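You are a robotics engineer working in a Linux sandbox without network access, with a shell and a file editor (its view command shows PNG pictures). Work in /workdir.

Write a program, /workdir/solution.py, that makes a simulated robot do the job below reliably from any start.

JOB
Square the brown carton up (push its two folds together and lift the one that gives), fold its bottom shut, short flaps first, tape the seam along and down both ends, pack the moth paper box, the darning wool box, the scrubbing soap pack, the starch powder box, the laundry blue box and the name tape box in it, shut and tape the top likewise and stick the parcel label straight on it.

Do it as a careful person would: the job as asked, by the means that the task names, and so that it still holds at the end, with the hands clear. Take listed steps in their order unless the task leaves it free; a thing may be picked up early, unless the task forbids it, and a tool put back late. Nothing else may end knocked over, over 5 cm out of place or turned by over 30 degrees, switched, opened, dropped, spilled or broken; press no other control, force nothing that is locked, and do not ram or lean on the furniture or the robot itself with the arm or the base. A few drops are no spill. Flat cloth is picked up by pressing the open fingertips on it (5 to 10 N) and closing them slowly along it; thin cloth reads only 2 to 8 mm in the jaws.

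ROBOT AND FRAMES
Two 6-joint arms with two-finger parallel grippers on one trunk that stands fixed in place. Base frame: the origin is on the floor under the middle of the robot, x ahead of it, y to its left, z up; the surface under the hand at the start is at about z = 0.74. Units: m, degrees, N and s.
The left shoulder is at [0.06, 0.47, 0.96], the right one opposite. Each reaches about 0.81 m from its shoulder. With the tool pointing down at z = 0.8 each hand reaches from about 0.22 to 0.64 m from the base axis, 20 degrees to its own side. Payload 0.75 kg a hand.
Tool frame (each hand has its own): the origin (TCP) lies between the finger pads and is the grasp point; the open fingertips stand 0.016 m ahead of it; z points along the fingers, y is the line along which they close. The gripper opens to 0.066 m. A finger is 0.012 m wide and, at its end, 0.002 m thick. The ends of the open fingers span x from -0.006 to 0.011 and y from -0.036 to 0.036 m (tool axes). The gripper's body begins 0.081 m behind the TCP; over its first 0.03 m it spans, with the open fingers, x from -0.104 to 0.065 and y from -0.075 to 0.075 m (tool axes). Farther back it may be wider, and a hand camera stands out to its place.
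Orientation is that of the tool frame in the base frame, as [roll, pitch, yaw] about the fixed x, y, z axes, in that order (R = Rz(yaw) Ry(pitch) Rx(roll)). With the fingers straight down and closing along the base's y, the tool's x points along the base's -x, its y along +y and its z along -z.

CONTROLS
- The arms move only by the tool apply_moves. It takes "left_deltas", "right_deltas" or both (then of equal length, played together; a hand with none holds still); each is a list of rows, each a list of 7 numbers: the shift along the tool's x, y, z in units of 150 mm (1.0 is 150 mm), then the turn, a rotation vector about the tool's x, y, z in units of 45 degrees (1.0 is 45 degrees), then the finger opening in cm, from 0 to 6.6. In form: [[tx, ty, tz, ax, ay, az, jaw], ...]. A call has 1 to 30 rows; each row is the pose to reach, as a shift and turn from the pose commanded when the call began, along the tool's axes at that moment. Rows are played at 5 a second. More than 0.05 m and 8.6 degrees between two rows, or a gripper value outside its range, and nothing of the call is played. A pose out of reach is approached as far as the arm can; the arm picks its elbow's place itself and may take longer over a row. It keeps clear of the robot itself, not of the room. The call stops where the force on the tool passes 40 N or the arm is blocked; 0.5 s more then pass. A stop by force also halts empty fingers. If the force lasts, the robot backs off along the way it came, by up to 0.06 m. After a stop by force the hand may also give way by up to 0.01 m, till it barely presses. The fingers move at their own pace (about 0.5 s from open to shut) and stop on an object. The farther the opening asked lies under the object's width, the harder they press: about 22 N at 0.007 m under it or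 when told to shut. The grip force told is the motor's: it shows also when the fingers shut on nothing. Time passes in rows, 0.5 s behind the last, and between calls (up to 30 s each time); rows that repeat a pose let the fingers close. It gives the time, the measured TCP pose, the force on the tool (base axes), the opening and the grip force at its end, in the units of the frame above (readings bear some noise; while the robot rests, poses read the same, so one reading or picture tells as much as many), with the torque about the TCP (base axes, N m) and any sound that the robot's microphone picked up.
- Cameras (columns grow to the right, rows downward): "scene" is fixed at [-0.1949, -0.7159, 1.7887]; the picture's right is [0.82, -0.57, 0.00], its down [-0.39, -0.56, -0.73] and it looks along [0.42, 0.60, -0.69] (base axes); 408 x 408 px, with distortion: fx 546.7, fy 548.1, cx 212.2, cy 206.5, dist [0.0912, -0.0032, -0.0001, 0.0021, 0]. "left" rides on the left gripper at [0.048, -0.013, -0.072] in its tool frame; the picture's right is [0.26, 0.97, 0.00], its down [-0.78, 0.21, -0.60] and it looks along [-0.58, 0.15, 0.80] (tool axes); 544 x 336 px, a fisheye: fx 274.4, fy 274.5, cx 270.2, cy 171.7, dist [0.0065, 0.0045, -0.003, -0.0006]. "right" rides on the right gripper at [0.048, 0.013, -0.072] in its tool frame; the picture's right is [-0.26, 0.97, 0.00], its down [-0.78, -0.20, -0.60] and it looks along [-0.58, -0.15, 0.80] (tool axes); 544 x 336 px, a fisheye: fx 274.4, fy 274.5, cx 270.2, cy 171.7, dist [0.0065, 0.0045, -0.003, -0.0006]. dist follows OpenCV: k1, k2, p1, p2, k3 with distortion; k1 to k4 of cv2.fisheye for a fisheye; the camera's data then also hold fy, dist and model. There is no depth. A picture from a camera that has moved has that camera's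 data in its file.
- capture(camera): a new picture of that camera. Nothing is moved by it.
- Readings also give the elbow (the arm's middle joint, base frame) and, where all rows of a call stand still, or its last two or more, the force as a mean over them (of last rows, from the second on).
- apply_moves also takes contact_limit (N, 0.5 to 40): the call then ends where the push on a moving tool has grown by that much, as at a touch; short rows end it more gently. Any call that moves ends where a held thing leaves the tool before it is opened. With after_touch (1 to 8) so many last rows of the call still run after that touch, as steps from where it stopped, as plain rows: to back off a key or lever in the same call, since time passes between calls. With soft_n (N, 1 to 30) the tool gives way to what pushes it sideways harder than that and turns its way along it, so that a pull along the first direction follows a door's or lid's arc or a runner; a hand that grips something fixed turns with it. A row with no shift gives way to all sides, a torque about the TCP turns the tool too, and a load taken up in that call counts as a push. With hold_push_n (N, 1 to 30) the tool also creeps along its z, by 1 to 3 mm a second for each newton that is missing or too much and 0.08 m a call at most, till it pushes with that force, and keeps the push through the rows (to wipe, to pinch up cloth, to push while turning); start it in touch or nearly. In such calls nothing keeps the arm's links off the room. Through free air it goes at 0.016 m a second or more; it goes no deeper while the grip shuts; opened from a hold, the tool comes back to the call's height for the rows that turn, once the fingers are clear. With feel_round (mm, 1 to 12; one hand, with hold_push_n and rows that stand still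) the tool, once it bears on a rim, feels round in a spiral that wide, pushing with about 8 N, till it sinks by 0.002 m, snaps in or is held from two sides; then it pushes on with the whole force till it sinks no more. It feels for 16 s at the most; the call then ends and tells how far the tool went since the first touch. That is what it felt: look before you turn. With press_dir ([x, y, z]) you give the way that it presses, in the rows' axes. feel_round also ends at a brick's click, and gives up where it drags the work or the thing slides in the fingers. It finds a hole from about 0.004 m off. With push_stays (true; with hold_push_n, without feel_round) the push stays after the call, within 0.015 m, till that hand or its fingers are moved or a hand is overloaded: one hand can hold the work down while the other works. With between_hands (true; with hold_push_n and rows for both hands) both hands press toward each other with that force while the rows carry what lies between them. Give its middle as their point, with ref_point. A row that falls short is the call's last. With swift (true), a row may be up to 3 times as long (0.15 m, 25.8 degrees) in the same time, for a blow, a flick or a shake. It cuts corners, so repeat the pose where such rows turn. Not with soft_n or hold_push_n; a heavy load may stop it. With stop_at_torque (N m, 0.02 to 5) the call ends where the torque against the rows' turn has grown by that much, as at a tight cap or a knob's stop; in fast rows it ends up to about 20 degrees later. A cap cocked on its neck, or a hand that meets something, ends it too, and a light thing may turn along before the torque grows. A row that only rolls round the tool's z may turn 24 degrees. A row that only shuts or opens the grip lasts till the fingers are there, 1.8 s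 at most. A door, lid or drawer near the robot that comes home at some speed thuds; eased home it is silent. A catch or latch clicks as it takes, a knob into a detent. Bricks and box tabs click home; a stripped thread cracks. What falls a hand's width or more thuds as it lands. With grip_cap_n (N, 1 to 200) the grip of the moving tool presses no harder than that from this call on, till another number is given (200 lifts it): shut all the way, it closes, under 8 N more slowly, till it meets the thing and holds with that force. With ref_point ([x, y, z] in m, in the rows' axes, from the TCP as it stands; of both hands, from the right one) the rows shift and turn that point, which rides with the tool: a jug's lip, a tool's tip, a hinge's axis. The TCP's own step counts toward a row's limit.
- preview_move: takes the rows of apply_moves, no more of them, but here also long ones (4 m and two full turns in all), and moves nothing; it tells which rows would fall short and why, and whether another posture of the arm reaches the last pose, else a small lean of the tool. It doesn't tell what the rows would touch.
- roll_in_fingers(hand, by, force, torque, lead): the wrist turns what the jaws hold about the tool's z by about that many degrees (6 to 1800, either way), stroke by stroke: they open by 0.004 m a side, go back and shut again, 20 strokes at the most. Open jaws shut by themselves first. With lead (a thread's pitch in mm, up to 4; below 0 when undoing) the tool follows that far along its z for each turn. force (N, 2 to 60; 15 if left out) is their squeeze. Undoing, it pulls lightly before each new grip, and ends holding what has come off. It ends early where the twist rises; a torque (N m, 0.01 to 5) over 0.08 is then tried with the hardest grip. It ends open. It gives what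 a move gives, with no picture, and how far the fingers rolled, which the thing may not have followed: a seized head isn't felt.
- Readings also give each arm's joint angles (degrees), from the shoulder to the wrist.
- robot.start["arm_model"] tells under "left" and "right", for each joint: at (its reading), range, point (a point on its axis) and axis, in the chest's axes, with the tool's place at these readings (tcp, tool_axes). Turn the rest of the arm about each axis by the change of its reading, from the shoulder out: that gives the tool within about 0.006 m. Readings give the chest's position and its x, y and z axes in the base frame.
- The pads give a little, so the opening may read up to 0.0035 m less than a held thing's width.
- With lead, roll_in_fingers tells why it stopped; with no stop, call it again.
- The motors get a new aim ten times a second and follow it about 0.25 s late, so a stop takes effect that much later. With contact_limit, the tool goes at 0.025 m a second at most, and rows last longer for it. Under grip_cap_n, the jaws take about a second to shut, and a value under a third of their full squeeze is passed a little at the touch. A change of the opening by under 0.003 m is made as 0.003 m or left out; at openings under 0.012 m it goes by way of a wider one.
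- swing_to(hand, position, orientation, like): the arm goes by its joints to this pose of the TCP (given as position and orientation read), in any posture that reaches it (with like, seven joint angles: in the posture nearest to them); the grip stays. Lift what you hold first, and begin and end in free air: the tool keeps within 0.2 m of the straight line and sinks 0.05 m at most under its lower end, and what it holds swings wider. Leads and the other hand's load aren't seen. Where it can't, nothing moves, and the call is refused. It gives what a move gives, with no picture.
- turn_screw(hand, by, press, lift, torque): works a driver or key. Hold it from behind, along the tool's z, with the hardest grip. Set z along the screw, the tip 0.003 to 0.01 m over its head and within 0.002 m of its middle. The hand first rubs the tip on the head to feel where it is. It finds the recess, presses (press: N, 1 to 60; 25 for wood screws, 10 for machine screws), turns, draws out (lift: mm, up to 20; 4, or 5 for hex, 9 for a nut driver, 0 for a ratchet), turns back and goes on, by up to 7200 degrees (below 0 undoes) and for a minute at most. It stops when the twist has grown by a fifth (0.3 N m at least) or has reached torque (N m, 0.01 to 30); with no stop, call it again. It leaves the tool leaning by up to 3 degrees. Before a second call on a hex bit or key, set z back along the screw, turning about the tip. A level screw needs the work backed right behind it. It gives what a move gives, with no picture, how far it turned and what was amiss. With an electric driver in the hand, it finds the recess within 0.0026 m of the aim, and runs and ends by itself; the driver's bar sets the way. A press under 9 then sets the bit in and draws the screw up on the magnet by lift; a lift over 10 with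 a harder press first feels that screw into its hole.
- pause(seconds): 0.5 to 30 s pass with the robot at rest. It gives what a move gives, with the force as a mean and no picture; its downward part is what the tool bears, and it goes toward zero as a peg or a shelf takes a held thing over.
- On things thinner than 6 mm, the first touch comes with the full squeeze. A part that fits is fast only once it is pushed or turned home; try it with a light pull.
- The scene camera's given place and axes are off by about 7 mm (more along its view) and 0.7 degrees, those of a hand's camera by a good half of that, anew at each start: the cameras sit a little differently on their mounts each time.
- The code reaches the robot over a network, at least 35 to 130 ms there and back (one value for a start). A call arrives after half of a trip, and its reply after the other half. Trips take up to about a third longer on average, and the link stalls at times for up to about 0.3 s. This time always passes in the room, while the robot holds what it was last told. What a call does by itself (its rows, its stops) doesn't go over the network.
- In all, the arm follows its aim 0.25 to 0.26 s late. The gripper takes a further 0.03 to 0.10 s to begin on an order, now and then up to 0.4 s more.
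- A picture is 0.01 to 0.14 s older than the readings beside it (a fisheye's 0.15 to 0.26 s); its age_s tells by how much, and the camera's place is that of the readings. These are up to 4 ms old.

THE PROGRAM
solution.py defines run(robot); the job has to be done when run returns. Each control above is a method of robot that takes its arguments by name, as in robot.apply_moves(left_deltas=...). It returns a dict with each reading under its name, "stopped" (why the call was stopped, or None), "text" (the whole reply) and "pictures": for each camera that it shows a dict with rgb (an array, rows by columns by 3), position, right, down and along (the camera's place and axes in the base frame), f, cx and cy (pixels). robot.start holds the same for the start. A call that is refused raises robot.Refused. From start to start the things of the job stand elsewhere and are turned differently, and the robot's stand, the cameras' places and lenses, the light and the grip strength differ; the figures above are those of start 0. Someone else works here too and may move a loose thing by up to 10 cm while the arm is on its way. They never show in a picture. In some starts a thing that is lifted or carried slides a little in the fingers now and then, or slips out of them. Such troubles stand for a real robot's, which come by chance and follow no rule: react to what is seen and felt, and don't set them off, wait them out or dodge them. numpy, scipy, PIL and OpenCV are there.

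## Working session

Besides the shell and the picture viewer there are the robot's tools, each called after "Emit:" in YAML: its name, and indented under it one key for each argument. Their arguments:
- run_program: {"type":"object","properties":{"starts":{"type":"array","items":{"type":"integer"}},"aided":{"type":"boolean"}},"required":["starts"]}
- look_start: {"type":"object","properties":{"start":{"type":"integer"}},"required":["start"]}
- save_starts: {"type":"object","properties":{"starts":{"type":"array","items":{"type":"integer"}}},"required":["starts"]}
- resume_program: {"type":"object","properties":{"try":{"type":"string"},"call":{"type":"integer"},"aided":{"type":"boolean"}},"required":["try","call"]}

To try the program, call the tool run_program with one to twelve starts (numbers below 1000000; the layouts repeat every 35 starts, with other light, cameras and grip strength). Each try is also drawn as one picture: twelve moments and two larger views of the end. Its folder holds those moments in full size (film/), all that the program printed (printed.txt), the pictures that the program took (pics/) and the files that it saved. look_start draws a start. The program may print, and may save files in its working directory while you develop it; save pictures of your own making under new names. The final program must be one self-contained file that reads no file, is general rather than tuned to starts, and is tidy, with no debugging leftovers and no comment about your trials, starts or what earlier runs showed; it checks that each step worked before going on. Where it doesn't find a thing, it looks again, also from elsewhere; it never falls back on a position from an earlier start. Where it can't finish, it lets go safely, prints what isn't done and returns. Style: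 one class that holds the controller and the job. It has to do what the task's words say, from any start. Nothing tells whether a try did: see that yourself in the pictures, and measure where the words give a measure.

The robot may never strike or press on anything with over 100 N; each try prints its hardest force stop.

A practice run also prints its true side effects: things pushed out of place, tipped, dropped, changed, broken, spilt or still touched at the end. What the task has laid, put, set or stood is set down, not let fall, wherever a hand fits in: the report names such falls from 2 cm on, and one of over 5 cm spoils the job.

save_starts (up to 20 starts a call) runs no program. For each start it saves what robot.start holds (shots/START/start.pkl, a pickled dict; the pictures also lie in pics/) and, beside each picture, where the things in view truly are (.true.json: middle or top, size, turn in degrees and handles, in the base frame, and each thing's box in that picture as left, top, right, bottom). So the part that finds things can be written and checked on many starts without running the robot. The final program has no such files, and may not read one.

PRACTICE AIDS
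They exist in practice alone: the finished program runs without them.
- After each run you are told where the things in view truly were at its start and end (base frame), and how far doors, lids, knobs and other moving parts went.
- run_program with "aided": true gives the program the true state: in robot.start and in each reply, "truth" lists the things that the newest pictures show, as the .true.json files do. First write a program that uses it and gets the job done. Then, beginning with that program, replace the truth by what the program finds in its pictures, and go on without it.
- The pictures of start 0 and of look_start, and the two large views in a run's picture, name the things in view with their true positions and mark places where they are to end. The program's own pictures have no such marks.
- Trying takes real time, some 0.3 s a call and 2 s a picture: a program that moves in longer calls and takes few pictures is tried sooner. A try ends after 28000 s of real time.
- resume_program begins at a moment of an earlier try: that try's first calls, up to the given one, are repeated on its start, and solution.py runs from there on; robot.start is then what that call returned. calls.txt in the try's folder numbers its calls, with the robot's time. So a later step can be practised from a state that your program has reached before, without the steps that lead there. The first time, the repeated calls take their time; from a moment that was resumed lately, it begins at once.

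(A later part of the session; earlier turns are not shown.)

```bash
cd /workdir; cat src/50_sight.py src/60_job.py
```

```text
    # ------------------------------------------------------------ seeing

    def capture(self, hand):
        picture = self.call("capture", camera=hand)["pictures"][hand]
        return place(view_of(hand, self.reading(hand), picture), self.arm[hand].fault)

    def viewpoints(self, hand, target, distance, slants, turns, rolls):
        """Joint angles from which a hand's camera sees the target above the fingers."""
        eye, mount = self.cameras[hand]
        home = heading(SHOULDER[hand] - target)
        for slant, turned, roll in itertools.product(slants, turns, rolls):
            look = rz(home + turned) @ ry(slant) @ axes(-UP, X) @ rz(roll)
            R = look @ rx(-10) @ mount.T
            easy, q = posture(hand, [aim(target - distance * look[:, 2], R, eye)])
            if easy > 0.6 and q[4] > 0 and self.room(hand, q)[1:].min() > 0.03:
                yield q

    def view_from(self, hand, q):
        self.arm[hand].jaw = 6.6
        self.travel(**{hand: q})
        return self.capture(hand)

    def look(self, hand, target, distance=0.38, slants=(15, 30, 45), turns=(0, -25, 25), rolls=range(0, 360, 45)):
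        """A view of the target from the posture that is nearest."""
        options = (list(self.viewpoints(hand, target, distance, slants, turns, rolls))
                   or list(self.viewpoints(hand, target, distance + 0.06, (10, 30, 50), (0, -40, 40), range(0, 360, 45))))
        if not options:
            raise Failed(f"the {hand} camera has no view of {np.round(target, 2)}")
        return self.view_from(hand, min(options, key=lambda q: sweep(q - self.arm[hand].q)))

    def tour(self, hand, target, count=7):
        """Views of the target from postures that differ as much as they can."""
        options = list(self.viewpoints(hand, target, 0.37, (5, 25, 42), (-70, -35, 0, 35, 70), range(0, 360, 30)))
        chosen = [self.arm[hand].q]
        for _ in range(count):
            chosen.append(max(options, key=lambda q: min(np.linalg.norm((q - other) * JOINT_SWEEP) for other in chosen)))
        chosen, views = chosen[1:], []
        while chosen:
            chosen.sort(key=lambda q: sweep(q - self.arm[hand].q))
            views.append(self.view_from(hand, chosen.pop(0)))
        return views

    def calibrate(self):
        """Find the flat carton, and from many views of it how far each arm is from its readings."""
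        flat = resting(carton_plates(LYING, self.carton.wall, self.carton.flaps))
        for attempt in range(3):
            views = [self.look(hand, vec(0.44, y, TABLE), 0.42, (10 + 10 * attempt, 30), (0,))
                     for hand, y in zip(HANDS, (0.15, -0.05))]
            cells = largest(chart(views, "carton") > 0.4)
            if len(cells) < 1500:
                continue
            for hand in HANDS:
                self.withdraw(OTHER[hand])
                views += self.tour(hand, cells.mean(axis=0))
            middle, size, angle = cv2.minAreaRect(np.float32(largest(chart(views, "carton") > 0.5)[:, :2]))
            yaw = wrap(angle + 90 * (size[0] > size[1]), 180) - 90

            def shape(x):
                for view in views:
                    place(view, x[3:].reshape(2, 12)[HANDS.index(view.hand)])
                return set_down(flat, *x[:3])

            _, x = fit(views, "carton", shape, [vec(*middle, yaw, *np.zeros(24))], vec(0.03, 0.03, 10, *FAULT_SPREAD, *FAULT_SPREAD))
            if np.median([agreement([view], "carton", shape(x)) for view in views]) > 0.8 and min(
                    agreement([view], "carton", shape(x)) for view in views) > 0.55:
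                for hand, fault in zip(HANDS, x[3:].reshape(2, 12)):
                    self.arm[hand].fault, self.arm[hand].q = fault, self.arm[hand].q + fault[:6]
                    self.arm[hand].p, self.arm[hand].R = forward(hand, self.arm[hand].q)
                self.expect(pose=x[:3])
                return views
        raise Failed("the flat carton was not found")

    def survey(self):
        """Find the things, the board, the free part of the table and a place on it to work at."""
        views = self.calibrate()
        for hand, x, y in (("right", 0.42, -0.5), ("right", 0.55, -0.35), ("left", 0.42, 0.55), ("left", 0.55, 0.35)):
            views.append(self.look(hand, vec(x, y, TABLE), 0.42, (10, 25), (0,)))
        carton = self.blocks["carton"].distances(MAP.reshape(-1, 3)).reshape(MAP.shape[:2]) < 0
        self.free = chart(views, "table") > 0.3
        middle = np.abs(MAP[0, :, 1]) < 0.5
        edge = MAP[np.argmax((self.free & ~carton)[:, middle].sum(axis=1) > 0.6 * (~carton)[:, middle].sum(axis=1)), 0, 0]
        self.free = shrunk(grown(self.free | carton, 5), 5) & (MAP[..., 0] > edge)
        self.bench = vec(max(0.385, edge + 0.07), 0.015, -88)
        white = (chart(views, "white") > 0.3) & ~self.free & (MAP[..., 0] > 0.6)
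        board = largest(cv2.morphologyEx(np.uint8(grown(white, 3)), cv2.MORPH_OPEN, np.ones((3, 50), np.uint8)) > 0)
        if len(board):
            foot = board[board[:, 0] < board[:, 0].min() + 0.03]
            low, high = foot.min(axis=0), foot.max(axis=0)
            self.blocks["board"] = Block(vec(low[0] + 0.15, (low[1] + high[1]) / 2), 0, (0.3, high[1] - low[1]), BOARD_TOP)
        for name in (GUN, LABEL, *ITEMS):
            if not self.accept(name, recognise(views, name)):
                self.seek(name)
        self.blocks["table"] = self.blocks["table"]._replace(top=TABLE)
        self.gun_home = self.blocks[GUN]

    def accept(self, name, block):
        """Note where a thing was seen, unless it was mistaken for a part of another."""
        if block is None or name in ITEMS and any(self.blocks[other].distances(block.centre[None])[0] < -0.02
                                                  for other in (GUN, "board") if other in self.blocks):
            return False
        self.blocks[name] = block
        if name == LABEL:
            self.blocks["feeder"] = block._replace(centre=block.centre + 0.0256 * rz(block.yaw)[:, 0], size=(0.118, 0.12))
        return True

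    def seek(self, name):
        """Look for a thing, first where it was and then all over the table."""
        known = self.blocks.get(name)
        near = known.centre if known else vec(0.45, 0.4 if name in ITEMS else -0.4, TABLE)
        others = [vec(x, y, TABLE) for x in (0.38, 0.58) for y in (-0.55, -0.33, -0.11, 0.11, 0.33, 0.55)]
        for index, target in enumerate([near, near] + sorted(others, key=lambda other: np.linalg.norm(other - near))):
            view = self.look(HANDS[int(target[1] < 0)], target, rolls=range(index % 2 * 90, 360, 180))
            if self.accept(name, recognise([view], name, known)):
                return
        raise Failed(f"the {name} was not found")

    def expect(self, **state):
        """Note the state of the carton."""
        carton = self.carton
        vars(carton).update(state)
        corners = resting(carton_plates(carton.attitude, carton.wall, carton.flaps)).reshape(-1, 3)
        self.blocks["carton"] = Block(vec(*carton.pose[:2], TABLE), carton.pose[2], 2 * np.abs(corners[:, :2]).max(axis=0),
                                      TABLE + corners[:, 2].max())

    def see_carton(self, hands=HANDS, walls=()):
        """Measure the carton's place and the angles of its walls and of the flaps that are up; gives the views."""
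        carton = self.carton
        loose = np.zeros((2, 4))
        if carton.attitude != LYING:
            loose[int(carton.attitude == UPRIGHT)] = 1
        free = (loose > 0) & (carton.flaps < 75)

        def shape(x):
            flaps = carton.flaps.copy()
            flaps[free] = x[4:]
            return set_down(resting(carton_plates(carton.attitude, x[3], flaps)), *x[:3])

        for attempt in range(3):
            middle = vec(*carton.pose[:2], (TABLE + self.blocks["carton"].top) / 2)
            views = [self.look(hand, middle, 0.4 + 0.02 * attempt, (25, 40), ((0, -25, 25), (-40,), (40,))[attempt])
                     for hand in (HANDS if attempt else hands)]
            poses = [carton.pose] + [(*spot, carton.pose[2] + turned) for turned in (0, -35, 35)
                                     for spot in spots(views, "carton", middle[2] - TABLE, len(views))]
            starts = [vec(*pose, wall, *carton.flaps[free]) for pose in poses for wall in (carton.wall, *walls)]
            spread = vec(0.03, 0.03, 15, 20 if carton.attitude == LYING else 3, *[12] * free.sum())
            score, x = fit(views, "carton", shape, starts, spread, 0.85)
            if score > 0.7:
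                carton.flaps[free] = x[4:]
                self.expect(pose=x[:3], wall=x[3])
                return views
        raise Failed("the carton is not as it should be")

    # ------------------------------------------------------------ taking and putting down

    def obstacles(self, *ignored):
        return [block for name, block in self.blocks.items() if name not in ignored]

    def insist(self, step, *arguments, tries=5):
        """Do a step, and after a mishap do it again."""
        for left in reversed(range(tries)):
            try:
                return step(*arguments)
            except Failed as trouble:
                if not left:
                    raise
                print(f"Trying again: {trouble}.")
                self.let_go()

    def let_go(self):
        """Stop pressing, lift the hands and put back what they hold."""
        for hand, arm in self.arm.items():
            self.rest(hand)
            if arm.p[2] < TABLE + 0.25:
                self.shift(hand, 0.08 * UP - 0.03 * arm.R[:, 2] * (1, 1, 0), step=0.015)
        for hand, arm in self.arm.items():
            if arm.put_back and self.width(hand) > 0.012:
                arm.put_back()
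            arm.held, arm.load, arm.put_back = NOTHING, None, None

    def confirm(self, name, hand):
        """Measure a thing from where the hand is; it has to be about where it was planned for."""
        before = self.blocks[name]
        if not self.accept(name, recognise([self.capture(hand)], name, before)):
            self.seek(name)
        block = self.blocks[name]
        if np.linalg.norm(block.centre - before.centre) > 0.025 or abs(wrap(block.yaw - before.yaw)) > 12 or block.size != before.size:
            raise Failed(f"the {name} has moved")
        return block

    def take(self, name, hand, grip, width, force):
        self.withdraw(OTHER[hand])
        self.travel(**{hand: [point._replace(jaw=6.6) for point in way_in(grip, self.blocks[name].pose)]})
        _, above, there = way_in(grip, self.confirm(name, hand).pose)
        self.go(hand, above)
        self.settle(hand)
        if self.go(hand, there, step=0.005, contact_limit=12):
            raise Failed(f"the fingers met something beside the {name}")
        self.settle(hand)
        self.grip(hand, 0, 8, grip_cap_n=force)
        if abs(self.width(hand) - width) > 0.006:
            self.grip(hand, grip.jaw)
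            raise Failed(f"the {name} was not gripped")

    def check_hold(self, hand, name):
        if self.width(hand) < 0.012:
            raise Failed(f"the {name} slipped out")

    def release(self, hand, jaw):
        self.grip(hand, jaw)
        arm = self.arm[hand]
        arm.held, arm.load, arm.put_back = NOTHING, None, None

    def lower(self, hand, point):
        """Set down what a hand holds, at this waypoint or where it meets something before it."""
        self.settle(hand)
        self.go(hand, point._replace(jaw=None), step=0.005, contact_limit=7)

    def take_item(self, name, hand, grip):
        self.take(name, hand, grip, self.blocks[name].size[1], 10)
        block, arm = self.blocks[name], self.arm[hand]
        height = block.top - TABLE
        arm.held = (cuboid((*block.size, height), UP * height / 2) - grip.p) @ grip.R
        arm.put_back = lambda: self.put_item(name, hand, grip, block)
        self.shift(hand, 0.1 * UP, step=0.02)
        self.check_hold(hand, name)

    def put_item(self, name, hand, grip, block):
        high, _, there = path = way_in(grip._replace(jaw=0), block.pose)
        self.travel(**{hand: path})
        self.go(hand, [path[1], raised(there, 0.012)])
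        self.check_hold(hand, name)
        self.lower(hand, raised(there, -0.002))
        self.release(hand, grip.jaw)
        self.go(hand, [raised(there, 0.035, grip.jaw), raised(high, 0, grip.jaw)])
        self.blocks[name] = block

    def take_gun(self):
        self.take(GUN, "right", GUN_GRIP, 0.021, 200)
        block, arm = self.blocks[GUN], self.arm["right"]
        arm.load = 3.5, 0.085 * GUN_IN_TOOL[:, 0]
        arm.held = vec((0.2, 0, 0), (0.2, -0.04, 0), (0.1, 0.07, 0), (0.1, -0.045, 0), (-0.1, 0, 0)) @ GUN_IN_TOOL.T
        arm.put_back = lambda: self.put_gun(block)
        if not self.shift("right", 0.05 * UP, step=0.006):
            self.shift("right", 0.16 * UP, step=0.012)
        self.check_hold("right", GUN)

    def put_gun(self, block):
        path = gun_way_down(block.pose)
        self.travel(right=path)
        self.go("right", path[1])
        self.check_hold("right", GUN)
        self.settle("right")
        self.go("right", path[2:], step=0.01)
        self.release("right", GUN_GRIP.jaw)
        self.shift("right", 0.12 * UP)
        self.blocks[GUN] = block

    # ------------------------------------------------------------ making room

    def in_the_way(self, block):
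        """Whether a block stands where the carton or the hands at it will pass, or before an item that is hard to reach."""
        carton, bench = self.carton, self.bench
        places = [Block(bench, bench[2], (0.36, 0.34), TABLE), Block(bench, bench[2], (0.54, 0.12), TABLE)]
        if carton.attitude == LYING and carton.wall < 45:
            middle, yaw = vec(*carton.pose[:2], 0), self.squaring_yaw()
            if yaw != carton.pose[2]:
                places += [Block(middle, between, (0.5, 0.29), TABLE) for between in np.linspace(carton.pose[2], yaw, 4)]
            squared = vec(*(middle - 0.02 * rz(yaw)[:, 0])[:2], yaw)
            places.append(Block(middle - 0.025 * rz(yaw)[:, 1], yaw, (0.43 + 2.6 * (block.top - TABLE), 0.09), TABLE))
            places += [Block(pose, pose[2], (0.29, 0.3), TABLE) for pose in np.linspace(squared, bench, 5)]
        for far in (self.blocks[name] for name in self.stranded if self.blocks[name].size != block.size):
            inward = unit((SHOULDER["left"] - far.centre) * (1, 1, 0))
            places.append(Block(far.centre + 0.09 * inward, heading(inward), (0.18, 0.12), TABLE))
        return any(block.gap(place) < 0 for place in places)

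    def vacant(self, block, ignored, margin):
        """Whether a block would stand on the free table, away from all things and from where the carton needs room."""
        points = block.footprint()
        cells = np.rint((points[:, :2] - MAP[0, 0, :2]) / 0.005).astype(int)
        return ((cells >= 0).all() and (cells < MAP.shape[:2]).all() and self.free[tuple(cells.T)].mean() > 0.9
                and all(other.distances(points).min() > margin for other in self.obstacles("table", ignored))
                and not self.in_the_way(block))

    def packing_choice(self, name, block):
        """The merit, hand and grip with which an item is best taken to be packed."""
        blocks = self.obstacles(name, "carton") + [Block(self.bench, self.bench[2], (0.27, 0.29), TABLE + 0.19)]
        slot = SLOTS[list(ITEMS).index(name)]
        grips = [(hand, packing_grip(hand, block, slot, flip)) for hand in HANDS for flip in (0, 180)]
        return max(((merit(hand, way_in(grip, block.pose), blocks), hand, grip) for hand, grip in grips),
                   key=lambda option: option[0])

    def plan_move(self, name):
        """A hand, a grip and a place for an item from which it is easy to pack; None if there are none."""
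        block, blocks = self.blocks[name], self.obstacles(name)
        grips = [(merit(hand, way_in(grip, block.pose), blocks) - abs(lean) / 200 + 5 * offset, hand, grip)
                 for hand in HANDS for lean in range(-45, 61, 15) for offset in (0, -0.02) for flip in (0, 180)
                 for grip in [item_grip(block, lean, offset, flip)]]
        grips = [option[1:] for option in sorted(grips, key=lambda option: -option[0])[:4] if option[0] > 0]
        places = [vec(x, y, TABLE) for x in np.arange(0.3, 0.67, 0.03) for y in np.arange(-0.66, 0.7, 0.03)]
        places.sort(key=lambda place: np.linalg.norm(place - vec(0.45, np.copysign(0.42, place[1]), TABLE)) + (place[1] < 0))
        for margin, (hand, grip), place in itertools.product((0.05, 0.03), grips, places):
            for turned in (0, -30, 30, -60, 60, 90, -90) if np.linalg.norm(place - SHOULDER[hand]) < 0.7 else ():
                there = block._replace(centre=place, yaw=heading(place - SHOULDER[hand]) + turned - heading(-grip.R[:, 0]))
                if (self.vacant(there, name, margin) and merit(hand, way_in(grip, there.pose), blocks) > 0.7
                        and self.packing_choice(name, there)[0] > 0.8):
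                    return hand, grip, there
        return None

    def plan_rake(self, name):
        """A hand, a side, a lean and a length for pulling an item toward the hand's shoulder; None if there are none."""
        block, blocks = self.blocks[name], self.obstacles(name)
        for lean, hand in itertools.product((15, 22, 29, 36, 43, 50), HANDS):
            away = (block.centre - SHOULDER[hand]) * (1, 1, 0)
            outward = unit(away) @ rz(block.yaw)[:, 1]
            side, pull = np.sign(outward), np.clip((np.linalg.norm(away) - 0.565) / max(abs(outward), 0.5), 0.03, 0.13)
            swept = block._replace(centre=block.centre - side * pull / 2 * rz(block.yaw)[:, 1], size=np.add(block.size, (0, pull)))
            if (merit(hand, rake_way(block, side, lean, pull), blocks) > 0.2
                    and all(swept.gap(other) > 0 for other in self.obstacles(name, "table", *ITEMS))):
                return hand, side, lean, pull
        return None

    def rake(self, name, hand, side, lean, pull):
        self.look(hand, self.blocks[name].centre, 0.3)
        block = self.confirm(name, hand)
        path = rake_way(block, side, lean, pull)
        self.travel(**{hand: path})
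        self.go(hand, path[1])
        self.settle(hand)
        if not self.go(hand, path[2], step=0.005, contact_limit=10):
            self.go(hand, path[3], step=0.006, contact_limit=18)
        self.shift(hand, path[4].p - path[3].p)
        self.blocks[name] = block._replace(centre=block.centre - side * pull * rz(block.yaw)[:, 1])
        self.seek(name)

    def ready(self, name):
        block = self.blocks[name]
        return not self.in_the_way(block) and self.packing_choice(name, block)[0] > 0.4

    def improve(self, name):
        """Move an item to a better place, or pull it nearer; tells whether there was a way to."""
        plan = self.plan_move(name)
        if plan:
            self.take_item(name, *plan[:2])
            self.put_item(name, *plan)
            return True
        plan = self.plan_rake(name)
        if plan:
            self.rake(name, *plan)
        return bool(plan)

    def park_gun(self):
        """Move the gun to the nearest place that is out of the way."""
        gun, blocks = self.blocks[GUN], self.obstacles(GUN)
        options = [gun._replace(centre=vec(x, y, TABLE), yaw=yaw) for x in np.arange(0.3, 0.7, 0.03)
                   for y in np.arange(-0.75, -0.2, 0.03) for yaw in range(-105, 76, 15)]
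        options.sort(key=lambda there: np.linalg.norm(there.centre - gun.centre) + abs(there.yaw - gun.yaw) / 600)
        for margin, there in itertools.product((0.03, 0.015), options):
            if self.vacant(there, GUN, margin) and merit("right", gun_way_down(there.pose), blocks) > 0.5:
                self.take_gun()
                self.put_gun(there)
                return
        raise Failed("there is no room for the tape gun")

    def make_room(self):
        """Move aside what is in the carton's way, and bring near what could not be packed from where it is."""
        if self.in_the_way(self.blocks[GUN]):
            self.park_gun()
        for _ in range(18):
            names = sorted((name for name in ITEMS if name in self.blocks and not self.ready(name)),
                           key=lambda name: np.linalg.norm(self.blocks[name].centre - SHOULDER["left"]))
            self.stranded &= set(names)
            if not any(map(self.improve, names)):
                far = {name for name in names if self.packing_choice(name, self.blocks[name])[0] < 0}
                if far <= self.stranded:
                    return
                self.stranded |= far
```

```bash
cd /workdir; cat src/62_square.py src/64_seal.py
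```

```text
    # ------------------------------------------------------------ squaring and turning the carton

    def at_carton(self, path, hand="left"):
        x, y, yaw = self.carton.pose
        return placed(path, x, y, yaw + 180 * HANDS.index(hand))

    def both(self, path):
        return [self.at_carton(path, hand) for hand in HANDS]

    def squaring_yaw(self):
        """The direction in which the flat carton has to lie for both hands to reach its folds."""
        yaw = self.carton.pose[2]
        return yaw if -110 < yaw < -68 else np.clip(yaw, -98, -80)

    def twist_flat(self):
        """Turn the flat carton where it lies, by pushing its folds at opposite corners."""
        (x, y, start), goal = self.carton.pose, self.squaring_yaw()
        heights = np.full(2, TABLE)

        def stage(yaw, gap, up):
            reach = rz(yaw) @ vec(-(LONG + SHORT) / 2 - gap, np.copysign(0.1, start - goal), 0)
            return fold_aims(yaw, vec(x, y, heights[0] + up) + reach, vec(x, y, heights[1] + up) - reach, (-10, -10))

        self.travel(*pair([stage(start, 0.015, 0.1), stage(start, 0.015, 0), stage(goal, 0, 0)]))
        self.move(*stage(start, 0.015, 0.02))
        self.settle(*HANDS)
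        for index, hand in enumerate(HANDS):
            self.touch(hand, -0.035 * UP)
            heights[index] = self.point(hand, TIP_EDGE)[2]
        self.move(*stage(start, 0.015, 0.003))
        self.settle(*HANDS)
        self.move(*pair(stage(yaw, 0, 0.003) for yaw in np.linspace(start, goal, 6)), step=0.006)
        self.move(*pair([stage(goal, 0.012, 0.01), stage(goal, 0.012, 0.1)]))
        self.expect(pose=vec(x, y, goal))

    def prise(self, height):
        """Push the folds together and lift the right one; tells whether the carton now stands open between the fingers."""
        start, (x, y, yaw) = self.carton.wall, self.carton.pose
        along, far, _ = rz(yaw).T
        fold = vec(x, y, TABLE) - (LONG + SHORT * cosd(start)) / 2 * along - 0.03 * far

        def rise(angle):
            return SHORT * (along * cosd(angle) + UP * sind(angle))

        fingers = partial(fold_aims, yaw)
        left, right = fold - 0.008 * along, fold + (LONG + 0.01) * along + rise(start)
        self.travel(*pair(fingers(left + up * UP, right + up * UP) for up in (0.1, 0.02)))
        self.move(*fingers(left + 0.02 * UP, right + 0.02 * UP))
        self.settle(*HANDS)
        self.touch("left", -0.035 * UP)
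        left = self.point("left", TIP_EDGE)
        self.go("left", Aim(push=-3 * UP))
        if start < 8:
            self.touch("right", -0.04 * UP)
            right[2] = self.point("right", TIP_EDGE)[2] + height
            self.shift("right", 0.008 * UP)
        self.go("right", [fingers(left, right - k * along)[1] for k in (0, 0.005)], step=0.004)
        self.settle("right")
        self.go("right", fingers(left, right - 0.022 * along, push=3 * along)[1], step=0.004)
        right[:2] = self.point("right", TIP_EDGE)[:2]
        self.move(Aim(push=13 * along - 3 * UP), fingers(left, right, push=22 * along)[1])
        span = self.span()

        def swing(angle, force, leans=(0, 0), slide=0.0, up=0.006):
            tip = right - 0.005 * along + rise(max(angle, start)) - rise(start)
            offset = slide * along
            return self.move(*fingers(left + up * UP + offset, tip + offset, leans, force * unit(tip - left)), step=0.008, swivel=3)

        if start < 8:
            for leans in ((0, 0), (-10, -10), (8, -10), (8, 8), (-10, 8), (0, 0)):
                swing(14, 22, leans, up=0.005)
                if span - self.span() > 0.002:
                    break
        swing(24, 12 if start < 24 else 5)
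        swing(35, 7 if start < 35 else 4, up=0.008)
        if start < 24 and span - self.span() < 0.008:
            swing(start, 7)
            self.move(*fingers(left - 0.01 * along + 0.01 * UP, right + 0.02 * along + 0.01 * UP), step=0.008)
            self.move(*fingers(left - 0.01 * along + 0.1 * UP, right + 0.02 * along + 0.1 * UP))
            return False
        slide = np.clip((vec(*self.bench[:2], TABLE) - fold) @ along - LONG / 2, 0.06, 0.15)
        swing(55, 4, (8, 8), slide / 2, 0.012)
        swing(75, 3, (18, 16), slide, 0.015)
        swing(97, 2, (28, 23), slide, 0.015)
        middle = self.point("right", TIP_EDGE) + 0.03 * far - (LONG / 2 + CARD + SHORT / 2 * cosd(97)) * along
        self.expect(pose=vec(*middle[:2], yaw), wall=97)
        return True

    def span(self):
        return np.linalg.norm(self.point("left", TIP_EDGE) - self.point("right", TIP_EDGE))

    def overbend(self, seconds):
        """Lean the open carton over to the left for a while, so that its creases let it stand square."""
        along, wall = rz(self.carton.pose[2])[:, 0], self.carton.wall
        self.go("left", [Aim(self.arm["left"].p - back * along + up * UP, push=ZERO) for back, up in ((0.03, 0.02), (0.07, 0.2))])
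        R = leaning(35) @ rz(90)
        top = vec(0.06 + SHORT / 2 * cosd(wall), -0.02, SHORT + 2 * CARD)
        self.go("left", self.at_carton([aim(top + vec(-0.1, 0, 0.06), R, TIP), aim(top + 0.02 * UP, R, TIP)]))
        if not self.touch("left", -0.05 * UP):
            raise Failed("the carton fell flat again")
        top, R = self.point("left", TIP), self.arm["left"].R
        self.go("left", Aim(push=-6 * UP))
        self.go("right", [Aim(self.arm["right"].p + back * along + up * UP, push=ZERO) for back, up in ((0.04, 0.03), (0.1, 0.11))])

        def arc(angle, force):
            return aim(top + SHORT * (along * (cosd(angle) - cosd(wall)) + UP * (sind(angle) - sind(wall))), R, TIP, 0, -force * UP)

        self.go("left", [arc(angle, 6 if angle < 130 else 3) for angle in range(105, 146, 10)], step=0.01)
        self.call("pause", seconds=seconds)
        self.go("left", [arc(angle, 1) for angle in range(138, 97, -8)], step=0.015)
        self.shift("left", 0.06 * UP, push=ZERO)

    def square(self):
        seconds = 6
        for height in (0.002, 0.004, 0.0, 0.006, 0.002, 0.004, 0.001, 0.003):
            self.see_carton(walls=(2, 20, 45, 70, 90))
            if 84 < self.carton.wall < 100:
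                return
            if self.carton.wall < 8 and self.squaring_yaw() != self.carton.pose[2]:
                self.twist_flat()
            elif self.prise(height):
                self.overbend(seconds)
                seconds = min(30, 2 * seconds)
                self.expect(wall=90)
        raise Failed("the carton does not stay square")

    def handle(self, attitude, roll, hold):
        """Squeeze the carton between the hands, turn it to an attitude and set it down at the work place."""
        carton = self.carton
        start, first = carton.pose.copy(), carton.attitude
        start[2] = self.bench[2] + wrap(start[2] - self.bench[2], 180)

        def stage(share, up=0.0, gap=0.0, force=0.0):
            now = first + share * (attitude - first)
            height = up - carton_plates(now, 90, carton.flaps)[..., 2].min()
            return [placed(squeeze_aim(hand, now, roll, hold, height, gap, force), *(start + share * (self.bench - start)))
                    for hand in HANDS]

        lift = 0.015 if attitude != first else 0.005
        carrying = [stage(share, lift, 0, 13) for share in np.linspace(0, 1, 10)]
        self.travel(*pair([stage(0, 0.08, 0.04), stage(0, 0, 0.02), *carrying]))
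        self.move(*stage(0, 0, 0.02))
        self.settle(*HANDS)
        self.move(*pair([stage(0), stage(0, force=13)]), step=0.008)
        self.move(*pair(carrying), step=0.015)
        self.move(*stage(1, force=13), step=0.005)
        self.move(*pair([stage(1), stage(1, 0, 0.03)]), step=0.01)
        self.move(*stage(1, 0.1, 0.05))
        self.expect(pose=self.bench.copy(), attitude=attitude, wall=90)

    def centre_carton(self):
        """See the carton, and bring it back to the work place if it has strayed; gives the views."""
        for _ in range(3):
            views = self.see_carton()
            off = self.carton.pose - self.bench
            if np.linalg.norm(off[:2]) < 0.025 and abs(wrap(off[2], 180)) < 9:
                return views
            inverted = self.carton.attitude == INVERTED
            self.handle(self.carton.attitude, 90 if inverted else -90, ZERO if inverted else 0.028 * Y)
        raise Failed("the carton does not stay at the work place")

    def invert(self):
        self.handle(INVERTED, 90, 0.05 * UP)

    def set_upright(self):
        if self.carton.attitude == INVERTED:
            self.centre_carton()
            self.handle(LYING, 90, 0.05 * UP)
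        self.see_carton()
        self.handle(UPRIGHT, -90, vec(0, 0.03, 0.05))

    def spin(self):
        """Turn the carton end for end where it stands, in two quarter turns between two fingertips."""
        height = self.rim() - 0.03
        for distance, lever, start in ((SHORT / 2 + 0.0055, 0.09, wrap(self.carton.pose[2] + 90, 180)), (LONG / 2 + 0.0055, 0.06, 0)):
            def stage(azimuth, gap=0.0, up=0.0):
                return placed(couple_aims(azimuth, distance + gap + 0.008 * cosd(azimuth), lever, height + up), *self.carton.pose[:2], 0)

            path = [stage(start, 0.02, 0.06), stage(start, 0.02), *map(stage, np.linspace(start, 92, 10)),
                    stage(92, 0.02), stage(92, 0.03, 0.06)]
            self.travel(*pair(path))
            self.move(*path[1])
            self.settle(*HANDS)
            self.move(*pair(path[2:-2]), step=0.012)
            self.move(*pair(path[-2:]))
            self.expect(pose=vec(*self.carton.pose[:2], 0 if lever > 0.07 else self.bench[2]))

    # ------------------------------------------------------------ flaps and tape

    def rim(self):
        """The height above the table of the long flaps' creases at the end that is up."""
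        return HEIGHT + (FLAP if self.carton.attitude == INVERTED else CARD / 2)

    def upper_flaps(self):
        return self.carton.flaps[int(self.carton.attitude == UPRIGHT)]

    def fold(self, way_there, way_back, seconds):
        """Both hands bend a flap each, hold it so that the crease sets, and let it spring back."""
        self.travel(*self.both(way_there))
        self.move(*self.both(way_there[1]))
        self.settle(*HANDS)
        self.move(*self.both(way_there[2:]), step=0.012)
        self.call("pause", seconds=seconds)
        self.move(*self.both(way_back), step=0.015)

    def flare(self):
        """Bend the long flaps outward, so that the hand fits in between them."""
        self.centre_carton()

        def at(angle, force=0.0, gap=0.0):
            return long_flap_aim(self.rim(), -angle, -1, force, gap)

        self.fold([raised(at(0, gap=0.015), 0.06), at(0, gap=0.015), *(at(angle, 6 * (angle > 0)) for angle in range(0, 61, 10))],
                  [*map(at, range(50, 9, -10)), raised(at(10), 0.06)], 1)
        self.upper_flaps()[LONG_FLAPS] = -25
        self.expect()

    def fold_short_flaps(self, farthest, seconds):
        def at(angle, radius=0.06, force=0.0):
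            return short_flap_aim(self.rim() - CARD, angle, radius, force)

        start = self.upper_flaps()[SHORT_FLAPS].min()
        self.fold([raised(at(start - 25, 0.07), 0.06), at(start - 25, 0.07),
                   *(at(angle, force=4.5 * (angle > start)) for angle in np.linspace(start, farthest, 11))],
                  [*map(at, np.linspace(farthest - 15, 70, 5)), at(20, 0.13)], seconds)
        self.upper_flaps()[SHORT_FLAPS] = 85
        self.expect()

    def fold_long_flaps(self):
        def at(angle, force=0.0, gap=0.0):
            return long_flap_aim(self.rim(), angle, 1, force, gap)

        start = self.upper_flaps()[LONG_FLAPS].min()
        self.fold([raised(at(start, gap=0.018), 0.06), at(start, gap=0.018),
                   *(at(angle, 6 * (angle > start)) for angle in np.linspace(start, 90, 11))],
                  [*map(at, range(80, 29, -10)), raised(at(30), 0.06)], 15)
        self.upper_flaps()[LONG_FLAPS] = 52
        self.expect()

    def pin(self):
        """Press both long flaps shut with the left hand's open fingers, near the left end."""
        def at(up, force=0.0):
            return aim(vec(-0.07, 0, self.rim() + CARD / 2 + up), leaning(45), TIP, 6.6, -force * UP)

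        self.travel(left=self.at_carton([at(0.085), at(0)]))
        self.settle("left")
        self.go("left", self.at_carton([at(0), at(0, 22)]), step=0.008)
        self.upper_flaps()[LONG_FLAPS] = 90
        self.expect()

    def lay_tape(self):
        """Roll tape up the right end and along the seam to past its middle, and cut it by lifting the gun."""
        def at(x, z, slope=105, push=ZERO):
            return self.at_carton(roller_aim(x, self.rim() + CARD / 2 + z, slope, push))

        over = [at(0.122, 0.012, push=-4 * X), at(0.122, 0.03), at(0.095, 0.03), at(0.095, 0.01, push=-5 * UP),
                at(0.05, 0.008, 110, -5 * UP), at(-0.02, 0.008, 115, -5 * UP)]
        self.travel(right=[at(0.17, 0.06), at(0.15, -0.048), *over])
        for x in (0.126, 0.12, 0.132):
            self.check_hold("right", GUN)
            self.go("right", at(0.15, -0.048))
            self.settle("right")
            self.heard = []
            self.go("right", [at(0.14, -0.048), at(x, -0.048, push=-6 * X)], step=0.006)
            self.go("right", at(x, -0.006, push=-6 * X), step=0.005)
            if "rip" in " ".join(self.heard):
                break
            self.go("right", at(0.15, -0.006))
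        self.go("right", over, step=0.006)
        self.go("right", at(-0.02, 0.17, 115), step=0.012)
        self.go("right", at(0.2, 0.17, 110))

    def taped(self):
        """Whether tape shows on the right end and along the right half of the seam."""
        top, pose = self.rim() + CARD / 2, self.carton.pose
        wall = [(LONG / 2 + CARD, 0, top - down) for down in np.linspace(0.01, 0.035, 6)]
        seam = [(x, 0, top) for x in np.linspace(-0.005, 0.11, 16)]
        view = self.look("right", set_down([vec(0.08, 0, top)], *pose)[0], 0.3, (45, 55), (0, 20, 40))
        for line in (wall, seam):
            points = set_down([np.add(line, y * Y) for y in (-0.009, 0.009, -0.055, 0.055)], *pose)
            saturation, seen = shows(view, "saturation", points)
            if not seen[2:].any() or np.mean(seen[:2] & (saturation[:2] > np.median(saturation[2:][seen[2:]]) + 0.1)) < 0.85:
                return False
        return True

    def tape_half(self):
        self.centre_carton()
        self.take_gun()
        place = self.blocks[GUN]
        self.pin()
        self.lay_tape()
        self.shift("left", 0.1 * UP, push=ZERO)
        self.put_gun(place)
        self.see_carton()
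        if not self.taped():
            raise Failed("the tape is not all there")

    def tape(self):
        """Tape the seam with two strips that overlap in its middle, each from one end of the carton."""
        self.insist(self.tape_half)
        self.spin()
        self.insist(self.tape_half)
        self.upper_flaps()[:] = 90

    def fold_flaps(self):
        """Fold the flaps that are up, the short ones first."""
        self.centre_carton()
        self.fold_short_flaps(*((148, 4) if self.carton.attitude == INVERTED else (130, 25)))
        self.centre_carton()
        self.fold_long_flaps()
```

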